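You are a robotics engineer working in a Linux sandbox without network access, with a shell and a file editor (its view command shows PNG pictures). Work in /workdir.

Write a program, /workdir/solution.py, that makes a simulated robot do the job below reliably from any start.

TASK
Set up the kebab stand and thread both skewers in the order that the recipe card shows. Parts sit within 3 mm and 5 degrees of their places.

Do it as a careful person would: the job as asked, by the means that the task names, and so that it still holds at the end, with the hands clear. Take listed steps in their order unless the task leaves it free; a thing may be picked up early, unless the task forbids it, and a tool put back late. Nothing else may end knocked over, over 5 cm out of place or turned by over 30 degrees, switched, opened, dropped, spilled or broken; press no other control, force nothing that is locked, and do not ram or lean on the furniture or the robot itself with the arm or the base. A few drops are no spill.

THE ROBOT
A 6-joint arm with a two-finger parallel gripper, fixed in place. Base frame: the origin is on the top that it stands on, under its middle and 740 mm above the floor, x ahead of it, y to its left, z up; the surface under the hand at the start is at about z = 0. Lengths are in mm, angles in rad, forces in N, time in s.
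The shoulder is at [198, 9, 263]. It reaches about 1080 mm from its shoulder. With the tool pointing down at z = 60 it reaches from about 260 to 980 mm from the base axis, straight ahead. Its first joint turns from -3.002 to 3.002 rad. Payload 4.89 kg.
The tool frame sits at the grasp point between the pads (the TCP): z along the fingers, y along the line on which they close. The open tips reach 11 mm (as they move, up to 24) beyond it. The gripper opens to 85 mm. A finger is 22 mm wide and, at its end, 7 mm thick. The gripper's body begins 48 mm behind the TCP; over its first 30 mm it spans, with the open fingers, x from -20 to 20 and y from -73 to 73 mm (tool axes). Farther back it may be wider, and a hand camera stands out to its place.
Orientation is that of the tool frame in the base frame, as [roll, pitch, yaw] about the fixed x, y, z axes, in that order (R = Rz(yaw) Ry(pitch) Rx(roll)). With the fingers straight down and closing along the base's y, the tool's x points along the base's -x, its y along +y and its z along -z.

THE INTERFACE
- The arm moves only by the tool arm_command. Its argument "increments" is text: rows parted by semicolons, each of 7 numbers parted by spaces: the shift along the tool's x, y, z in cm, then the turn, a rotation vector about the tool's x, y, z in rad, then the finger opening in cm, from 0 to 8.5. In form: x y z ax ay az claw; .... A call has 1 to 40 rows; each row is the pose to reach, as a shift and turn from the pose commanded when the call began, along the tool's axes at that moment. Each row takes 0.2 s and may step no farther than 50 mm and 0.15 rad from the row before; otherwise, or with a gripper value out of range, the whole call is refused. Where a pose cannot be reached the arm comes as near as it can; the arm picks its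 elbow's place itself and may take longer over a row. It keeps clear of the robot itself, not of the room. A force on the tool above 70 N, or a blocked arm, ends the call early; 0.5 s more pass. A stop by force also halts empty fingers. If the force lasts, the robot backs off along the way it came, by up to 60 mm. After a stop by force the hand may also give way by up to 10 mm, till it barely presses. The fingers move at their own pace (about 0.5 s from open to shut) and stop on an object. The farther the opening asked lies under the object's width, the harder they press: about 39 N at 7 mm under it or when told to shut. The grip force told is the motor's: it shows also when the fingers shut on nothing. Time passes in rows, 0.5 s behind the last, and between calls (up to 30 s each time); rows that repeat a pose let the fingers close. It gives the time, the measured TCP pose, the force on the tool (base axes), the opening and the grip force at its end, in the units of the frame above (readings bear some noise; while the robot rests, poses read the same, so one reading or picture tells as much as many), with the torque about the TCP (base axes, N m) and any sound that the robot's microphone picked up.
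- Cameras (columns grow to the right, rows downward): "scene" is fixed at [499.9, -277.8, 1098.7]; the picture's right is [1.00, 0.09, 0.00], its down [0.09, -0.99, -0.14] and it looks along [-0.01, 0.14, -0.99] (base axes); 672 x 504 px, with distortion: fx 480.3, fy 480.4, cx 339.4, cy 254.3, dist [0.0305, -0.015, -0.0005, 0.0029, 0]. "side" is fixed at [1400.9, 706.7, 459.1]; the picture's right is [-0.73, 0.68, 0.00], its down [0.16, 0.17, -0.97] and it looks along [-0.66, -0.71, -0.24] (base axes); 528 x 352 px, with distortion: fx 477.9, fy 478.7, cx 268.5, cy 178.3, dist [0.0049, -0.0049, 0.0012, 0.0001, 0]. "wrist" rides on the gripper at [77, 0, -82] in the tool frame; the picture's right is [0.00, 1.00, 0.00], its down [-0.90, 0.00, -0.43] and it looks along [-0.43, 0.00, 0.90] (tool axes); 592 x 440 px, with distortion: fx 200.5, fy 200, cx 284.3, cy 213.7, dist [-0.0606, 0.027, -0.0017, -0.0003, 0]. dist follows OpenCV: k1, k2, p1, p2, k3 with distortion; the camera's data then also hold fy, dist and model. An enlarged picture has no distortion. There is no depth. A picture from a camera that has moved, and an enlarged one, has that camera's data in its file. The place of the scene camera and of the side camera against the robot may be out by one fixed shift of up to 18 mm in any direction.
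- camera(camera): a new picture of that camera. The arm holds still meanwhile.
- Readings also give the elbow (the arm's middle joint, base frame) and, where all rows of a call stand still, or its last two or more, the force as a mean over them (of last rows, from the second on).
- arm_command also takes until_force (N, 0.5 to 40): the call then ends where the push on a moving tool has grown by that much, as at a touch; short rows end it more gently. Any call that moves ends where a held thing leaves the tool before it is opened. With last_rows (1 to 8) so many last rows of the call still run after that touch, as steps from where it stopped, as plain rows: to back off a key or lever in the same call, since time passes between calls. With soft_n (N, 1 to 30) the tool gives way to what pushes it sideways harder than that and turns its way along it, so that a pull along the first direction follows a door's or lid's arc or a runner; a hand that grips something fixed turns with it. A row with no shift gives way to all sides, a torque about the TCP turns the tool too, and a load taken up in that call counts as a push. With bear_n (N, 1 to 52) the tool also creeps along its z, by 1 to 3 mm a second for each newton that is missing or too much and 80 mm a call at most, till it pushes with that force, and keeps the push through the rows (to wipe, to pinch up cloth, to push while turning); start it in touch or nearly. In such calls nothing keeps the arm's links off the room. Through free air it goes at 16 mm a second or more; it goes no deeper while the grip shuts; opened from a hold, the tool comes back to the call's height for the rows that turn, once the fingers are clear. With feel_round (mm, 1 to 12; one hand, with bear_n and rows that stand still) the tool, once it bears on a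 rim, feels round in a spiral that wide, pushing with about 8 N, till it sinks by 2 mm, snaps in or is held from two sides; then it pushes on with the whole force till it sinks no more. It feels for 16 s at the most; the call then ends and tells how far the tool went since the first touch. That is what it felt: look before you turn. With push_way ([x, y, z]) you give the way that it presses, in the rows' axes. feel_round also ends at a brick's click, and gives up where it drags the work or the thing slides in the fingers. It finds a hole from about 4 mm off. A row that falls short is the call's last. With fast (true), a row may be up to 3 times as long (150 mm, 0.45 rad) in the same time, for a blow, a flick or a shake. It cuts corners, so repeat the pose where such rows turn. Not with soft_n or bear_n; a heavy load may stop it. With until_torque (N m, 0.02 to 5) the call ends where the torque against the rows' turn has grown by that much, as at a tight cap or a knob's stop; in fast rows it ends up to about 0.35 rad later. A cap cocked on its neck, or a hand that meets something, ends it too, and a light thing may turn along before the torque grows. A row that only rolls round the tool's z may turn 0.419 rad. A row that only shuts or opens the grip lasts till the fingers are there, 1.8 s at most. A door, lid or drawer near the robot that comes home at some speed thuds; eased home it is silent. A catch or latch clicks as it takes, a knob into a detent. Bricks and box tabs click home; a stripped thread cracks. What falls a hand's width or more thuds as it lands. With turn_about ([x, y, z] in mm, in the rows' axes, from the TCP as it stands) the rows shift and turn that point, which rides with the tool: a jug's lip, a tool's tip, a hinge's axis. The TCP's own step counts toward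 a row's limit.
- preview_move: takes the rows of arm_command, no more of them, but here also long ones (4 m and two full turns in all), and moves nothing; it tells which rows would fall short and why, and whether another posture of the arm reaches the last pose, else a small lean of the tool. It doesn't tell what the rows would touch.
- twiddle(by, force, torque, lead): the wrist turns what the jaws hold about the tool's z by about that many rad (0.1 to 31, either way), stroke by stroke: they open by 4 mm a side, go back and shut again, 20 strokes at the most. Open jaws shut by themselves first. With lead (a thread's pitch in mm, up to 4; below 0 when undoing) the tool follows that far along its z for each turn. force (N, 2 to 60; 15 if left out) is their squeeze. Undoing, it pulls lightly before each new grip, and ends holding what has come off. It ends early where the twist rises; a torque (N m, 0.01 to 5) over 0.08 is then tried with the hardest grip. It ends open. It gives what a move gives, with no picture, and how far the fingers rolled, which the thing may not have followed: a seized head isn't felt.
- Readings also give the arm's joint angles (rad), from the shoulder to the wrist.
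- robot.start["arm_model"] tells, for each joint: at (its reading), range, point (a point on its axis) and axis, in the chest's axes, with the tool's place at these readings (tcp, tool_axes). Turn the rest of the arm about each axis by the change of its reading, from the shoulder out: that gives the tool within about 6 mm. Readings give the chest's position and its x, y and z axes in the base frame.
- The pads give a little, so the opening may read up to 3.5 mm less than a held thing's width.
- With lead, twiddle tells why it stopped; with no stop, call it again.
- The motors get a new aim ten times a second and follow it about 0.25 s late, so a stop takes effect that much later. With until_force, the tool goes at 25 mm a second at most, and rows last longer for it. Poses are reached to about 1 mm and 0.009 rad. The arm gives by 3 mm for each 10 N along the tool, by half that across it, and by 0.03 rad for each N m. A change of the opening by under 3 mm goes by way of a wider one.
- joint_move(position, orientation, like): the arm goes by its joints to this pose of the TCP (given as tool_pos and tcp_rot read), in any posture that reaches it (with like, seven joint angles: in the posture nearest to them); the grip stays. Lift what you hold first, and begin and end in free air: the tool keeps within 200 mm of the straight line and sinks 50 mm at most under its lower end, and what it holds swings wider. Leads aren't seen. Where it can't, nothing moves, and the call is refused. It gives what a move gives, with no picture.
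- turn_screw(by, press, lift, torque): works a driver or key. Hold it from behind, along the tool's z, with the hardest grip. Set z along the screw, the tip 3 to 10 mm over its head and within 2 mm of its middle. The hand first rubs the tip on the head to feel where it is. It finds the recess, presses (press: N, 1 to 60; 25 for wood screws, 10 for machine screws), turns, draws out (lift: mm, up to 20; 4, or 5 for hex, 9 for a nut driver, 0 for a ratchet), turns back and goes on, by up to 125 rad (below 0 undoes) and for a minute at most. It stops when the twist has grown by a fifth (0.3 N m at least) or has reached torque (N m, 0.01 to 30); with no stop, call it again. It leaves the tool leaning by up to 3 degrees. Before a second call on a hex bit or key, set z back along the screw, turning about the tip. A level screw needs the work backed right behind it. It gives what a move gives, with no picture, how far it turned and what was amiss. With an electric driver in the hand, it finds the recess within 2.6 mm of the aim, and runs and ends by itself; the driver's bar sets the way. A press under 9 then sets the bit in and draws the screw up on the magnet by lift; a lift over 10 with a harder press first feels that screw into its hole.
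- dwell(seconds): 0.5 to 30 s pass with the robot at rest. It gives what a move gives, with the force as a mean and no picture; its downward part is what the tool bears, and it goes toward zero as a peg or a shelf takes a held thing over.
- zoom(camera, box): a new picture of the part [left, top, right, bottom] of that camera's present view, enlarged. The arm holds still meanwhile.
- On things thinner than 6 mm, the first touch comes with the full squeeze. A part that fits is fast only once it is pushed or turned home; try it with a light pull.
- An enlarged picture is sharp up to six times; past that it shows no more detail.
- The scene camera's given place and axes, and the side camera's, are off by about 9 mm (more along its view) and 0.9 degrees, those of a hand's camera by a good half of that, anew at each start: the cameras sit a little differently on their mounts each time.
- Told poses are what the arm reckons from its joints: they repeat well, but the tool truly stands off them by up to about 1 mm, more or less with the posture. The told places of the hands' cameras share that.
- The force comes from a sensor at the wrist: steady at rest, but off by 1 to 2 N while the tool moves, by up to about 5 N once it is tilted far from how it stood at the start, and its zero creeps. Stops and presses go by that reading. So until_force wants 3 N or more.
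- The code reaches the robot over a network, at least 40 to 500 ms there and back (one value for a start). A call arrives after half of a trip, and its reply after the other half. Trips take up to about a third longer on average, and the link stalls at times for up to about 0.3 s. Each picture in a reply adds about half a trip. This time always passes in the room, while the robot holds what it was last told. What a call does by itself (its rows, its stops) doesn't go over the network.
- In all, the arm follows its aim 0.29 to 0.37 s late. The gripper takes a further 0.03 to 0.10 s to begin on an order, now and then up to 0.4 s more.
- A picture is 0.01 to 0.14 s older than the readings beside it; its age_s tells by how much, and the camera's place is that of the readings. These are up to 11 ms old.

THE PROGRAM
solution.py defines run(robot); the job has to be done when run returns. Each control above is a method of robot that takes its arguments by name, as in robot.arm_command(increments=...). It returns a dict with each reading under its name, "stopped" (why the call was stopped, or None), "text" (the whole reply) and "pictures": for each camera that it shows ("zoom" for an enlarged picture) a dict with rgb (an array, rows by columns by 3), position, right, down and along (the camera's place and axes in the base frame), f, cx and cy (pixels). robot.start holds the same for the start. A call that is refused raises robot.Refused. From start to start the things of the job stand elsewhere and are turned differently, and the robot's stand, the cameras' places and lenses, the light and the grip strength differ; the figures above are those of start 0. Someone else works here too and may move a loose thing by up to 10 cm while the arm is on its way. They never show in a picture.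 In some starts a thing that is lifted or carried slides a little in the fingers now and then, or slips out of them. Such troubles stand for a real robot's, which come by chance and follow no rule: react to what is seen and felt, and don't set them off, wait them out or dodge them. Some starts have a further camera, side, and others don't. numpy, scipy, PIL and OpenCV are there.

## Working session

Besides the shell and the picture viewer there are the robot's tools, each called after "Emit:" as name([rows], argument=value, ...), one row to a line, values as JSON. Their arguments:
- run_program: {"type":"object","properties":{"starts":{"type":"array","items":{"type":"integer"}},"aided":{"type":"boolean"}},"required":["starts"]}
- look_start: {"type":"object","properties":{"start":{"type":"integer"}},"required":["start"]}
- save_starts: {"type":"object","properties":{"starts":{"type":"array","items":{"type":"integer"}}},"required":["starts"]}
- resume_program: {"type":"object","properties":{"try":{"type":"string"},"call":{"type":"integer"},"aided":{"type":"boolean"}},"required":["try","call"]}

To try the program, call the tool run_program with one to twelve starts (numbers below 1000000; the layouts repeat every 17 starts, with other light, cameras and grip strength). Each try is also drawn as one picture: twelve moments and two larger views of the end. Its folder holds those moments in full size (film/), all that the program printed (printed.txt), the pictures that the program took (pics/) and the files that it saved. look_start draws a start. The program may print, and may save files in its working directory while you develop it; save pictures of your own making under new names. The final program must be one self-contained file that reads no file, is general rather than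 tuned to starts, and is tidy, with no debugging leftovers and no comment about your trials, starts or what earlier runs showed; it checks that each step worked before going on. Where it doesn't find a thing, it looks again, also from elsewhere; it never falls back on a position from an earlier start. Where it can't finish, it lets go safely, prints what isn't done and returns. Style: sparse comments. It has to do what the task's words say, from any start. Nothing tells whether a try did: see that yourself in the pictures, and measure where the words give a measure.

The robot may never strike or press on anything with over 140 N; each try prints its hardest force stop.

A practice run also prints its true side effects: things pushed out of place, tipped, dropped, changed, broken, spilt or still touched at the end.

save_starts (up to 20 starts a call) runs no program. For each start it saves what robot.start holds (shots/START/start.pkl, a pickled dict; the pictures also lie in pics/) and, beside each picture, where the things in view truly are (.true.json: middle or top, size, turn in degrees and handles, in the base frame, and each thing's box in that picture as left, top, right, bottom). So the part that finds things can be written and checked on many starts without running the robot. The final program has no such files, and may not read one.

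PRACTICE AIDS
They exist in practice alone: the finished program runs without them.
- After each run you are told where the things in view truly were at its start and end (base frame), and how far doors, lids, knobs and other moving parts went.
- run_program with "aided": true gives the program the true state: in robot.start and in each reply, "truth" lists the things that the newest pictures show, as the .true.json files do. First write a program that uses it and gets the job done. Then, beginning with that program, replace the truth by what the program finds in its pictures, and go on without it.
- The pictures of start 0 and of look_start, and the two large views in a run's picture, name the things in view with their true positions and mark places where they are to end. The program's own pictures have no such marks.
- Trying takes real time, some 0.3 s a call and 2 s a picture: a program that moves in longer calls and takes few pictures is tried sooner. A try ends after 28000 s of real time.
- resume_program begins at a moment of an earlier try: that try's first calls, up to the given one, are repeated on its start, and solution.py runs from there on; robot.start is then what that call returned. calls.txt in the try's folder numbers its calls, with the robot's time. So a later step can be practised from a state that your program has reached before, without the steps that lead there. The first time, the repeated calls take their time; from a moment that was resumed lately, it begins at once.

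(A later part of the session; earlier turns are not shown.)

View /workdir/tmp/a.png

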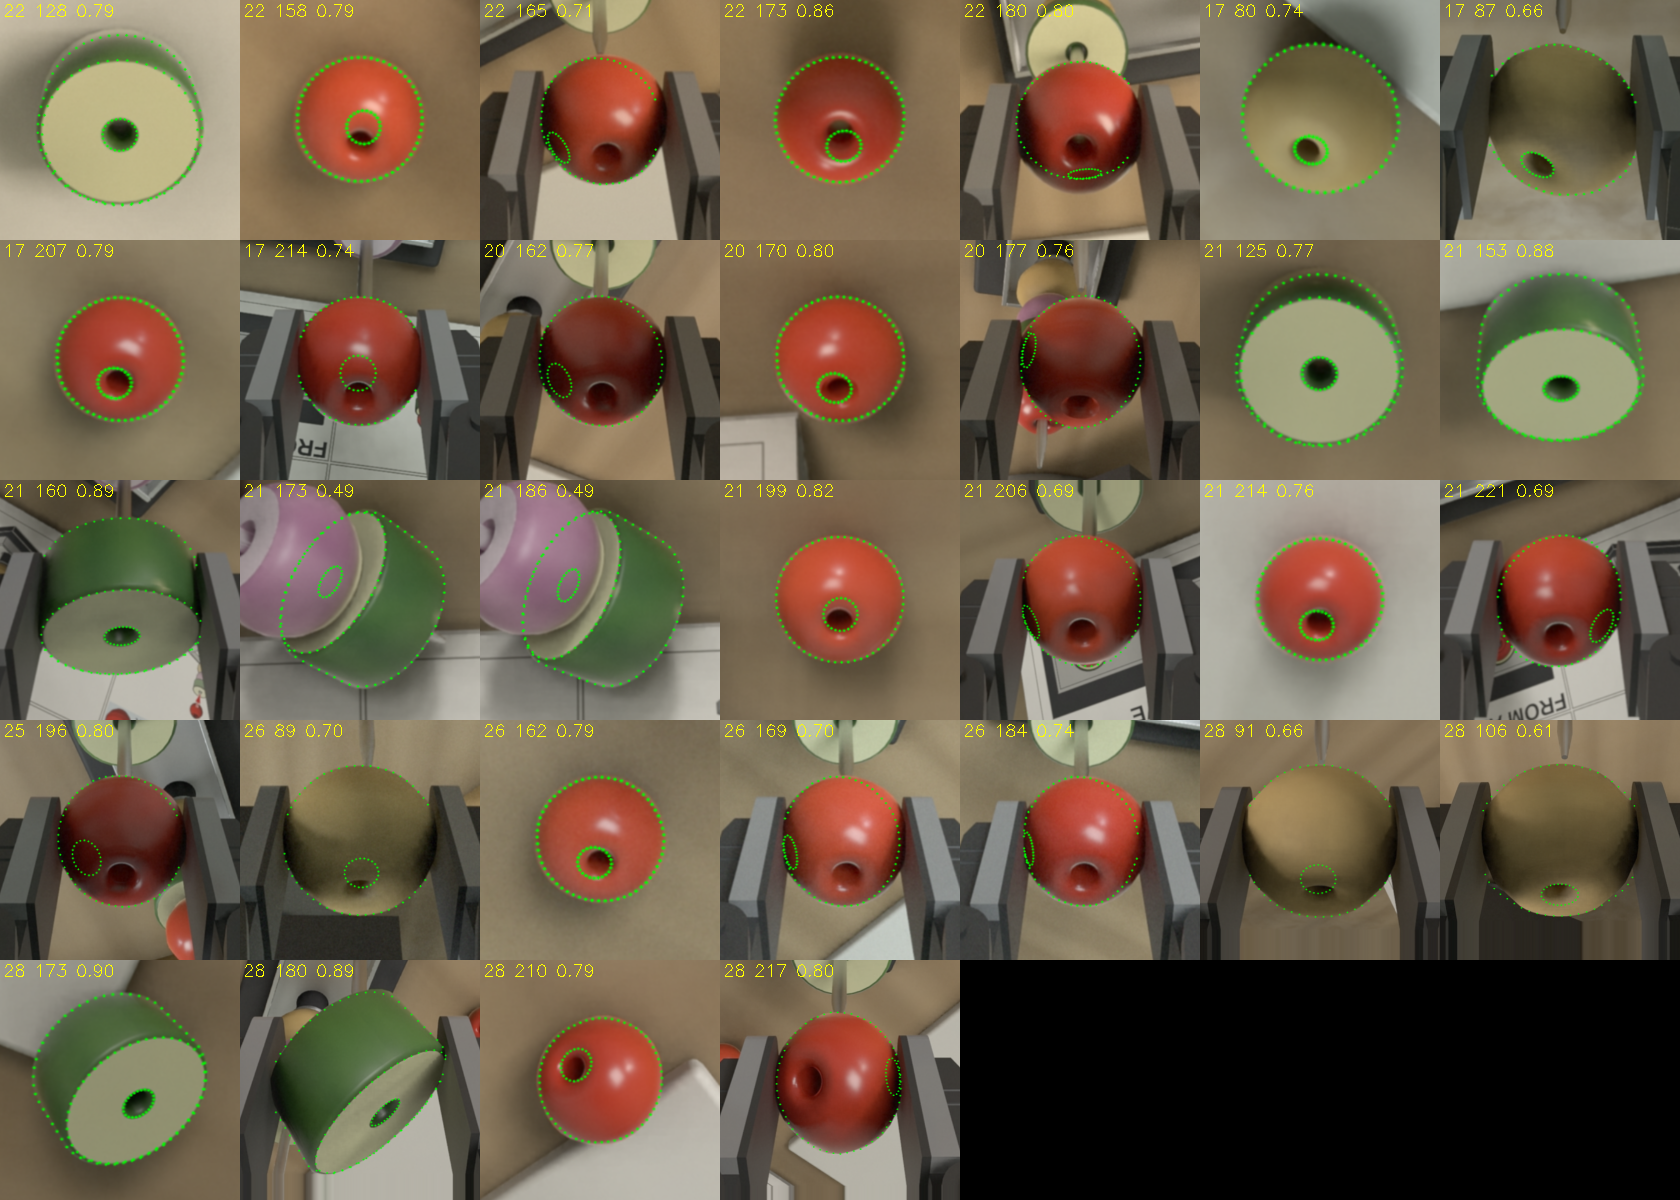

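```bash
cd /workdir && ls && wc -l src/*.py && cat src/a_geom.py src/b_things.py
```

```text
chkself.py
dev_truth.py
devlib.py
fitself.py
kin.py
lib0.py
mont.py
old
pics
plantest.py
runs
shots
show.py
solution.py
src
start0
tmp
tools.py
vdev.py
  227 src/a_geom.py
   39 src/b_things.py
  180 src/c_arm.py
   66 src/d_grips.py
   50 src/e_view.py
  150 src/f_fit.py
  130 src/g_find.py
   48 src/h_eyes.py
   96 src/i_job.py
  986 total
"""Sets up the kebab stand and threads both skewers in the order of the recipe card.

Lengths are in mm. A pose is a 4 x 4 matrix in the base frame.
"""
import collections
import itertools
import re

import cv2
import numpy as np
from scipy import ndimage
from scipy.spatial.transform import Rotation

UP = np.array([0.0, 0.0, 1.0])
DEG = np.pi / 180


class Trouble(Exception):
    """A step did not work."""


# ---------------------------------------------------------------- geometry

def unit(v):
    return v / np.maximum(np.linalg.norm(v, axis=-1, keepdims=True), 1e-9)


def shift(x=0.0, y=0.0, z=0.0):
    pose = np.eye(4)
    pose[:3, 3] = x, y, z
    return pose


def turn(x=0.0, y=0.0, z=0.0):
    pose = np.eye(4)
    pose[:3, :3] = Rotation.from_rotvec([x, y, z]).as_matrix()
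    return pose


def nudge(step):
    return shift(*step[:3]) @ turn(*step[3:])


def step_between(a, b):
    """The shift and the rotation vector from pose a to pose b, in a's axes."""
    d = np.linalg.inv(a) @ b
    return np.r_[d[:3, 3], Rotation.from_matrix(d[:3, :3]).as_rotvec()]


def apart(a, b):
    step = step_between(a, b)
    return np.linalg.norm(step[:3]), np.linalg.norm(step[3:])


def line(a, b, mm=8.0, rad=0.05):
    step = step_between(a, b)
    count = int(max(np.linalg.norm(step[:3]) / mm, np.linalg.norm(step[3:]) / rad)) + 1
    return np.array([a @ nudge(step * k / count) for k in range(1, count + 1)])


def apply(pose, points):
    return np.asarray(points, float) @ np.swapaxes(pose[..., :3, :3], -1, -2) + pose[..., None, :3, 3]


def along_axis(centre, axis):
    """A pose whose z is the axis and whose y is level."""
    axis = unit(np.asarray(axis, float))
    y = unit(np.cross(UP, axis)) if abs(axis[2]) < 0.99999 else np.array([0.0, 1.0, 0.0])
    pose = shift(*centre)
    pose[:3, :3] = np.column_stack([np.cross(y, axis), y, axis])
    return pose


def lean(pose):
    return np.arccos(np.clip(pose[2, 2], -1, 1))


def ring(radius, z, count=40, x=0.0, y=0.0):
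    a = np.arange(count) * 2 * np.pi / count
    return np.column_stack([x + radius * np.cos(a), y + radius * np.sin(a), np.full(count, float(z))])


def grid(xs, ys, zs):
    return np.array(list(itertools.product(xs, ys, zs)), float)


class Solid:
    """A box with rounded edges; with two sides of no length it is a rod."""

    def __init__(self, pose, half, radius=0.0):
        self.inverse, self.half, self.radius = np.linalg.inv(pose), np.array(half, float), radius
        self.top = pose[2, 3] + np.abs(pose[2, :3]) @ self.half + radius

    def distance(self, points):
        over = np.abs(points @ self.inverse[:3, :3].T + self.inverse[:3, 3]) - self.half
        outside = np.maximum(over, 0)
        return np.sqrt(np.einsum('...i,...i', outside, outside)) + np.minimum(over.max(-1), 0) - self.radius

    def hides(self, points, eye):
        start, end = apply(self.inverse, points), apply(self.inverse, [eye])
        half = self.half + self.radius
        crossings = (np.array([[-half], [half]]) - start) / (end - start + 1e-9)
        return np.maximum(crossings.min(0).max(1), 0.01) < np.minimum(crossings.max(0).min(1), 1)


def rod_distance(points, a, b):
    d = b - a
    t = np.clip(((points - a) * d).sum(-1) / (d * d).sum(-1), 0, 1)
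    return np.linalg.norm(points - a - t[..., None] * d, axis=-1)


# ---------------------------------------------------------------- the robot's shape

DOWN = turn(np.pi)
PLATE = Solid(shift(6, -42, 83), (136, 170, 17))
MAST = [Solid(shift(-89, -171, 430), (0, 0, 330), 42), Solid(shift(-89, -171, 885), (0, 0, 45), 105)]
COLUMN = [Solid(shift(60, 0, 200), (0, 0, 75), 76), Solid(shift(0, 0, -40), (0, 0, 60), 115)]


def finger_reach(width):
    """How far the fingertips reach beyond the TCP at this opening."""
    return np.sqrt(57.15 ** 2 - (width / 2 - 5.1) ** 2) - 32.7


def hand_balls(width):
    """The hand as balls (x, y, z, radius) in the tool frame."""
    tip, gap = finger_reach(width), width / 2
    finger = [(x, gap + y, tip, 0) for x in (-11, 0, 11) for y in (0, 7)]
    finger += [(x, gap + 4.5, tip - z, 4.5) for x in (-6.5, 0, 6.5) for z in (6, 13)]
    finger += [(x, gap + 7, tip - z, 7) for x in (-4.5, 4.5) for z in (21, 32)]
    finger += [(0, gap + 17, tip - 50, 17), (0, gap / 2 + 35, tip - 75, 21), (0, 52, tip - 100, 22), (0, 20, -70, 22)]
    finger = np.array(finger, float)
    body = [(0, 0, -69, 21), (0, 0, -105, 42), (0, 0, -140, 44), (-45, 0, -83, 24), (-45, 0, -103, 24),
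            (82, 0, -90, 25), (55, 0, -106, 13)]
    return np.vstack([finger, finger * [1, -1, 1, 1], body])


def hand_solids(pose, width):
    """The parts of the hand that hide things from its camera."""
    tip, gap = finger_reach(width), width / 2
    solids = [Solid(pose @ shift(0, 0, -85), (22, 75, 38))]
    for side in (1, -1):
        solids += [Solid(pose @ shift(0, side * (gap + 4), tip - 19), (11.5, 4.5, 19.5)),
                   Solid(pose @ shift(0, side * (gap + 11), tip - 32), (9, 5, 22)),
                   Solid(pose @ shift(0, side * (gap + 24), tip - 70), (18, 24, 25))]
    return solids


class Kinematics:
    """The arm in its elbow-up posture, solved in closed form."""

    def __init__(self, start):
        model = start['arm_model']
        real = [i for i, axis in enumerate(model['axis']) if any(axis)]
        point, axis, limit = (np.array(model[key], float)[real] for key in ('point', 'axis', 'range'))
        self.shoulder = np.array(start['chest position']) + point[0]
        self.upper, self.fore = (np.linalg.norm(np.cross(point[i + 1] - point[i], axis[1])) for i in (1, 2))
        self.offset = (point[4] - point[0]) @ axis[1]
        self.wrist = (point[4] - point[5]) @ axis[4]
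        self.hand = (np.array(model['tcp']) - point[4]) @ axis[5]
        self.low = np.maximum(limit[:, 0] + 0.04, [-9, -1.0, 0.25, -9, 0.3, -9])
        self.high = np.minimum(limit[:, 1] - 0.04, [9, 9, 2.72, 9, np.pi - 0.3, 9])

    @staticmethod
    def _plane(swing):
        out = np.column_stack([np.cos(swing), np.sin(swing), 0 * swing])
        return out, np.cross(UP, out)

    def joints(self, poses):
        """Joint angles for each pose; not numbers where it is out of reach."""
        poses = np.reshape(poses, (-1, 4, 4))
        x, z = poses[:, :3, 0], poses[:, :3, 2]
        centre = poses[:, :3, 3] - self.hand * z - self.shoulder
        with np.errstate(invalid='ignore'):
            swing = np.arctan2(centre[:, 1], centre[:, 0]) - np.arcsin(self.offset / np.hypot(*centre[:, :2].T))
            swing = (swing + np.pi) % (2 * np.pi) - np.pi
            out, side = self._plane(swing)
            link = unit(np.cross(z, side))
            end = centre - self.wrist * link
            far, high = (end * out).sum(1), end[:, 2]
            bend = np.arccos((far ** 2 + high ** 2 - self.upper ** 2 - self.fore ** 2) / (2 * self.upper * self.fore))
            lift = np.arctan2(far, high) - np.arctan2(self.fore * np.sin(bend), self.upper + self.fore * np.cos(bend))
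            return np.column_stack([swing, lift, bend, lift + bend - np.arctan2(-link[:, 2], (link * out).sum(1)),
                                    np.arccos((z * side).sum(1)),
                                    np.arctan2(-(x * np.cross(z, link)).sum(1), -(x * link).sum(1))])

    def forward(self, q):
        """The tool's poses, and the elbow, the forearm's end and the axes out, side and link."""
        out, side = self._plane(q[:, 0])
        sin, cos = (lambda a: np.sin(a)[:, None]), (lambda a: np.cos(a)[:, None])
        elbow = self.shoulder + self.upper * (sin(q[:, 1]) * out + cos(q[:, 1]) * UP)
        end = elbow + self.fore * (sin(q[:, 1] + q[:, 2]) * out + cos(q[:, 1] + q[:, 2]) * UP)
        pitch = q[:, 1] + q[:, 2] - q[:, 3]
        link = cos(pitch) * out - sin(pitch) * UP
        z = np.cross(side, link) * sin(q[:, 4]) + side * cos(q[:, 4])
        x = -link * cos(q[:, 5]) - np.cross(z, link) * sin(q[:, 5])
        poses = np.tile(np.eye(4), (len(q), 1, 1))
        poses[:, :3] = np.stack([x, np.cross(z, x), z, end + self.offset * side + self.wrist * link + self.hand * z], -1)
        return poses, (elbow, end, out, side, link)

    def arm_balls(self, q):
        """The tool's poses, and balls that cover the links; the wrist's come last."""
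        poses, (elbow, end, _, side, link) = self.forward(q)
        corner = end + self.offset * side
        balls = [(self.shoulder + t * (elbow - self.shoulder) + 138 * side, 56) for t in (0.25, 0.4, 0.55, 0.7, 0.85)]
        balls += [(elbow + t * side, 66) for t in (-5, 50, 105, 155)]
        balls += [(elbow + t * (end - elbow) + 7 * side, 44) for t in np.linspace(0.15, 0.9, 9)]
        balls += [(end + t * side, 48) for t in (-25, 20, 75)]
        balls += [(corner + t * link, 48) for t in (-25, 30, self.wrist)]
        balls += [(corner + self.wrist * link + t * poses[:, :3, 2], 46) for t in (-25, 35, 70)]
        return poses, np.stack([c for c, _ in balls], 1), np.array([r for _, r in balls], float)

    def self_gap(self, q, arm, hand):
        """The least distance between parts of the robot; arm and hand are (centres, radii)."""
        _, (elbow, end, out, side, link) = self.forward(q)
        centres, radii = np.concatenate([arm[0], hand[0]], 1), np.r_[arm[1], hand[1]]
        gaps = [solid.distance(centres) - radii for solid in MAST + [PLATE]]
        centres, radii = centres[:, len(arm[1]) - 9:], radii[len(arm[1]) - 9:]
        gaps += [solid.distance(centres) - radii for solid in COLUMN]
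        elbow, end, side = elbow[:, None], end[:, None], side[:, None]
        gaps.append(rod_distance(centres, self.shoulder - 5 * side, self.shoulder + 160 * side) - radii - 80)
        gaps.append(rod_distance(centres, self.shoulder + 138 * side, elbow + 138 * side) - radii - 58)
        gaps.append(rod_distance(hand[0], elbow + 7 * side, end + 7 * side) - hand[1] - 45)
        gap = np.min([g.min(1) for g in gaps], 0)
        ahead = ((end[:, 0] + self.wrist * link - self.shoulder) * out).sum(1)
        inside = np.all((q > self.low) & (q < self.high), 1) & (ahead > 60)
        return np.where(inside, gap, -100.0)


# ---------------------------------------------------------------- the things

FOODS = {'potato': (39, 28), 'shallot': (35, 24), 'zucchini': (40, 20), 'tomato': (32, 27)}
SOCKETS, SOCKET_TOP, STAND_TOP, HOLDER_TOP, BOARD_TOP = (-50, 50), 36.0, 12.0, 26.0, 10.0
FOOT, DISC, TIP = 21.0, 3.0, 122.0
CARD_FACE = shift(0, -3, 10.5) @ turn(59 * DEG)
FLAT = ('stand', 'trough', 'holder', 'board')

# A piece of food has its origin in its middle, a skewer under its disc, the card under its front edge
# and any other thing under its middle. The last solid of the card is the wall behind it.
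SOLIDS = {
    'stand': [(shift(z=6), (100, 50, 6), 0)] + [(shift(x, 0, 20), (0, 0, 8), 11) for x in SOCKETS],
    'trough': [(shift(z=8.5), (90, 29, 8.5), 0)],
    'holder': [(shift(z=13), (75, 25, 13), 0)],
    'board': [(shift(z=5), (140, 85, 5), 0)],
    'skewer': [(shift(z=(TIP - FOOT) / 2), (0, 0, (TIP + FOOT) / 2 - 3), 3), (shift(z=1.5), (10, 10, 0), 3)],
    'card': [(CARD_FACE @ shift(0, 149, -3), (212, 151, 6), 0), (CARD_FACE @ shift(0, 130, -80), (175, 130, 80), 0),
             (shift(0, 695, 0), (3000, 500, 3000), 0)],
    **{kind: [(np.eye(4), (0, 0, 0), size[0] / 2 + 2 * (kind == 'zucchini'))] for kind, size in FOODS.items()},
}
BALLS = {
    'trough': [(*p, 8.5) for p in grid(np.linspace(-84, 84, 9), (-23, 0, 23), (8.5,))],
    'skewer': [(0, 0, z, 4) for z in np.linspace(4 - FOOT, TIP - 4, 12)] + [(0, 0, 2, 13)],
    **{kind: [(0, 0, 0, size[0] / 2)] for kind, size in FOODS.items()},
}


class Thing:
    def __init__(self, kind, pose):
        self.kind, self.pose, self.done = kind, pose, False

    @property
    def place(self):
        return self.pose[:3, 3]

    def solids(self):
        return [Solid(self.pose @ pose, half, radius) for pose, half, radius in SOLIDS[self.kind]]
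```

```bash
cd /workdir && cat src/c_arm.py src/d_grips.py
```

```text
# ---------------------------------------------------------------- moving

LEVER = np.array([750.0, 750.0, 600.0, 350.0, 300.0, 120.0])
MARGIN, CRUISE = 20.0, 30.0


class Arm:
    """Moves the robot along paths that keep clear of itself and of the known things."""

    def __init__(self, robot, things):
        self.robot, self.things, self.kin = robot, things, Kinematics(robot.start)
        self.random = np.random.default_rng(0)
        self.opening, self.load, self.hold = 85.0, None, None
        self.barred = np.zeros((0, 6))
        self._read(robot.start)

    def _read(self, reply):
        self.pose = shift(*reply['tool_pos'])
        self.pose[:3, :3] = Rotation.from_euler('xyz', reply['tcp_rot']).as_matrix()
        self.q = np.delete(reply['joint angles'], 2)
        self.width, self.squeeze = reply['gripper_width'], reply['grip_force']
        if self.load:
            self.load.pose = self.pose @ self.hold

    def gauge(self, opening, load=None, skip=(), floor=0.0):
        """A function of joint angles: the gaps to the robot itself and to the room."""
        balls = hand_balls(opening)
        if load:
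            extra = np.array(BALLS[load[0]], float)
            balls = np.vstack([balls, np.column_stack([apply(load[1], extra[:, :3]), extra[:, 3]])])
        solids = [solid for thing in self.things if thing is not self.load and thing not in skip
                  for solid in thing.solids()]

        def gaps(q):
            valid = np.isfinite(q).all(1)
            q = np.nan_to_num(q)
            poses, centres, radii = self.kin.arm_balls(q)
            hand = apply(poses, balls[:, :3])
            own = self.kin.self_gap(q, (centres, radii), (hand, balls[:, 3]))
            for bar in self.barred:
                own = np.minimum(own, np.linalg.norm((q - bar) * LEVER, axis=1) - 40)
            centres, radii = np.concatenate([centres, hand], 1), np.r_[radii, balls[:, 3]]
            low = centres[..., 2] - radii
            room, radii = low - floor, np.broadcast_to(radii, low.shape)
            for solid in solids:
                near = low < solid.top + 50
                room[near] = np.minimum(room[near], solid.distance(centres[near]) - radii[near])
            return np.where(valid, own, -100), room.min(1)
        return gaps

    def _transit_gap(self):
        gaps = self.gauge(self.width, self.load and (self.load.kind, self.hold), floor=CRUISE)

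        def gap(q):
            own, room = gaps(q)
            return np.minimum(own + MARGIN - 4, room)
        return gap

    @staticmethod
    def _between(a, b, mm=14.0):
        return np.linspace(a, b, int(np.linalg.norm((b - a) * LEVER) / mm) + 2)

    def route(self, goal, effort):
        """Joint angles from here to the goal, as the corners of a free path."""
        ends = np.vstack([self.q, self.kin.joints(goal)])
        gap = self._transit_gap()
        at_ends = gap(ends)
        if at_ends[1] < -CRUISE:
            raise Trouble('the arm cannot get there')

        def advance(a, b):
            """The farthest free point from a toward b, and whether it is b."""
            q = self._between(a, b)
            away = np.linalg.norm((q[:, None] - ends) * LEVER, axis=2)
            bad = np.flatnonzero(gap(q) < np.minimum(MARGIN, (at_ends - 2 + 0.08 * away).min(1)))
            return (b, True) if not len(bad) else (q[max(bad[0] - 2, 0)], False)

        def raised(pose, level):
            return self.kin.joints(shift(z=max(level - pose[2, 3], 0)) @ pose)[0]

        paths = ([ends[0], raised(self.pose, level), raised(goal, level), ends[1]] for level in (0, 130, 210, 280, 380))
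        path = next((p for p in paths if np.isfinite(p).all() and all(advance(a, b)[1] for a, b in zip(p, p[1:]))), None)
        if path is None:
            path = self._grow(ends, advance, effort)
        for _ in range(15 * (len(path) > 4) * len(path)):
            i, j = sorted(self.random.choice(len(path) - 1, 2))
            a, b = (path[k] + self.random.random() * (path[k + 1] - path[k]) for k in (i, j))
            if i < j and advance(a, b)[1]:
                path = path[:i + 1] + [a, b] + path[j + 1:]
        return path

    def _grow(self, ends, advance, effort):
        """Grows a random tree from either end until the two meet."""
        trees = [([end], [0]) for end in ends]
        low, high = np.maximum(self.kin.low, -3.0), np.minimum(self.kin.high, 3.5)
        low[0], high[0] = max(low[0], ends[:, 0].min() - 0.6), min(high[0], ends[:, 0].max() + 0.6)
        for step in range(effort):
            aim = self.random.uniform(low, high)
            if self.random.random() < 0.6:
                aim = np.where(self.random.random(6) < 0.5, aim, ends[self.random.integers(2)])
            for k in (step % 2, 1 - step % 2):
                nodes, parents = trees[k]
                far = np.linalg.norm((np.array(nodes) - aim) * LEVER, axis=1)
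                i, meeting = int(far.argmin()), k != step % 2
                if not meeting:
                    aim = nodes[i] + (aim - nodes[i]) * min(1.0, 350 / max(far[i], 1))
                aim, whole = advance(nodes[i], aim)
                if np.array_equal(aim, nodes[i]) and not whole:
                    break
                nodes.append(aim)
                parents.append(i)
                if meeting and whole:
                    halves = []
                    for nodes, parents in trees:
                        chain = [len(nodes) - 1]
                        while chain[-1]:
                            chain.append(parents[chain[-1]])
                        halves.append([nodes[i] for i in chain])
                    return halves[0][::-1] + halves[1][1:]
        raise Trouble('no free path')

    def _rows(self, poses):
        rows = [np.r_[step_between(self.pose, pose) * [0.1, 0.1, 0.1, 1, 1, 1], self.opening / 10] for pose in poses]
        return '; '.join(' '.join(f'{value:.4f}' for value in row) for row in rows)

    def _allowed(self, poses):
        """Asks the controller where the path passes close to the robot itself."""
        q = self.kin.joints(poses)
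        if self.gauge(self.width)(q)[0].min() > 25:
            return True
        short = re.search(r'fall short\D*(\d+)', self.robot.preview_move(increments=self._rows(poses))['text'])
        if short:
            self.barred = np.vstack([self.barred, np.nan_to_num(q[int(short.group(1)) - 1])])
        return not short

    def _send(self, poses, **guard):
        """Runs the rows; tells whether a force ended them."""
        reply = self.robot.arm_command(increments=self._rows(poses), **guard)
        self._read(reply)
        if self.load and reply['stopped'] and 'left' in reply['stopped']:
            self._read(self.robot.dwell(seconds=1.0))
            if self.width < self.opening + 1.5 and self.squeeze < 1 or self.width < 2:
                raise Trouble(f'the {self.load.kind} slipped from the fingers')
            return self._send(poses[int(np.argmin([apart(self.pose, pose)[0] for pose in poses])):], **guard)
        return bool(reply['stopped'])

    def travel(self, goal, effort=4000):
        for _ in range(6):
            path = self.route(goal, effort)
            q = np.vstack([self._between(a, b, 3.0) for a, b in zip(path, path[1:])])
            poses = self.kin.forward(q)[0]
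            pace = np.clip(1.2 * self._transit_gap()(q), 14, 42)
            time = np.max([np.linalg.norm(np.diff(poses[:, :3, 3], axis=0), axis=1) / pace[1:],
                           np.linalg.norm(np.diff(poses[:, :3, :3], axis=0), axis=(1, 2)) / 0.17,
                           np.abs(np.diff(q, axis=0)).max(1) / 0.16], 0).cumsum()
            rows = poses[1:][np.searchsorted(time, np.linspace(0, time[-1], int(time[-1]) + 2)[1:])]
            rows[-1] = goal
            for part in np.array_split(rows, (len(rows) - 1) // 40 + 1):
                if not self._allowed(part):
                    break
                if self._send(part):
                    raise Trouble('the arm met something on its way')
                if apart(self.pose, part[-1])[0] > 10:
                    break
            else:
                return
        raise Trouble('the arm cannot get there')

    def slide(self, goal, mm=20.0, force=None):
        """Goes straight; tells whether it touched something on the way."""
        rows = line(self.pose, goal, max(mm, apart(self.pose, goal)[0] / 38), 0.1)
        if not self._allowed(rows):
            raise Trouble('the arm would meet itself')
        return self._send(rows, **({'until_force': force} if force else {}))

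    def grip(self, opening):
        self.opening = float(np.clip(opening, 0, 85))
        self._send([self.pose] * 2)


# ---------------------------------------------------------------- choosing a grip

HOVER = 70.0
WIDTH = {'trough': 58.0, 'skewer': 5.0, **{kind: float(size[0]) for kind, size in FOODS.items()}}


def holds(kind):
    """The ways to hold a thing, the best first: (cost, the thing's pose in the tool frame)."""
    if kind == 'trough':
        ways = [(abs(tilt) / 15 + abs(x) / 12, (x, 0, 2.5 + 11 * np.sin(abs(tilt) * DEG)), tilt, finger_reach(57))
                for tilt in (0, 12, -12, 24, -24, 36, -36, 48, -48) for x in (0, 20, -20, 40, -40)]
    elif kind == 'skewer':
        ways = [(abs(tilt) / 15 + 2 * (tilt > 10) + (depth > 12) + (z > 90), (0, 0, z), tilt, depth)
                for tilt in (0, 10, -12, -24, -36, -48, -60, -72, -84) for z, depth in ((80, 8), (98, 8), (80, 20))]
    else:
        ways = [(abs(tilt) / 12 + (depth - 12) / 5, (0, 0, min(abs(tilt), 60) / 14), tilt, depth)
                for tilt in (0, 15, -15, 30, 45, 60, 75, 90) for depth in (12, 15, 18)]
    ways = [(cost, np.linalg.inv(shift(*at) @ DOWN @ turn(y=tilt * DEG) @ shift(z=-depth)))
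            for cost, at, tilt, depth in ways]
    return sorted(ways, key=lambda way: way[0])


def stance(arm, kind, place, hold, rise, near, load=False, skip=()):
    """The best tool pose that holds the thing at this place and can rise from it: (cost, pose, opening)."""
    spins = np.arange(0, 360, 180 if kind == 'trough' else 10) * DEG
    poses = np.array([place @ turn(z=spin) for spin in spins]) @ np.linalg.inv(hold)
    heights = np.linspace(0, rise, 5)
    q = arm.kin.joints(np.array([shift(z=z) @ poses for z in heights]))
    flat = [thing for thing in arm.things if thing.kind in FLAT]

    def least(opening, *more, **options):
        return [gap.reshape(len(heights), -1).min(0) for gap in arm.gauge(opening, *more, **options)(q)]

    held = [thing for thing in arm.things if thing.kind == kind and apart(thing.pose, place)[0] < 5]
    best = (np.inf, None, None)
    ground = least(WIDTH[kind], skip=[*skip, *held])[1]
    for extra in (12,) if load else (24, 14):
        opening = WIDTH[kind] + extra
        own, room = least(opening, skip=[*flat, *skip], floor=-50)
        cost = (np.maximum(min(14, extra / 2) - room, 0) / 2.5 + np.maximum(22 - own, 0) / 8 + (extra == 14)
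                + np.maximum(18 - least(opening, skip=[*flat, *skip, *held], floor=-50)[1], 0) / 6 * (not load)
                + np.linalg.norm((q[-len(spins):] - near) * LEVER, axis=1) / 400)
        cost[(own < 0) | (room < 2.5) | (np.minimum(ground, least(opening, skip=[*skip, *held])[1]) < 1.2)] = np.inf
        k = int(np.nan_to_num(cost, nan=np.inf, posinf=np.inf).argmin())
        if cost[k] < best[0]:
            best = (cost[k], poses[k], opening)
    return best


def choose_grip(arm, thing, goal, rise):
    """The hold, tool pose and opening that suit both the thing's place and its goal."""
    best = (np.inf, None)
    flips = [np.eye(4)] + [turn(np.pi)] * int(thing.kind in FOODS and lean(thing.pose) > 60 * DEG)
    for cost, hold in holds(thing.kind):
        if cost + 1 > best[0]:
            break
        there, end, _ = stance(arm, thing.kind, goal, hold, rise, arm.q, load=True)
        for flip in flips * int(there < np.inf):
            here, pose, opening = stance(arm, thing.kind, thing.pose @ flip, hold, HOVER, arm.kin.joints(end)[0])
            if cost + here + there < best[0]:
                best = (cost + here + there, (hold, pose, opening))
    if best[1] is None:
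        raise Trouble(f'no room to take the {thing.kind}')
    return best[1]
```

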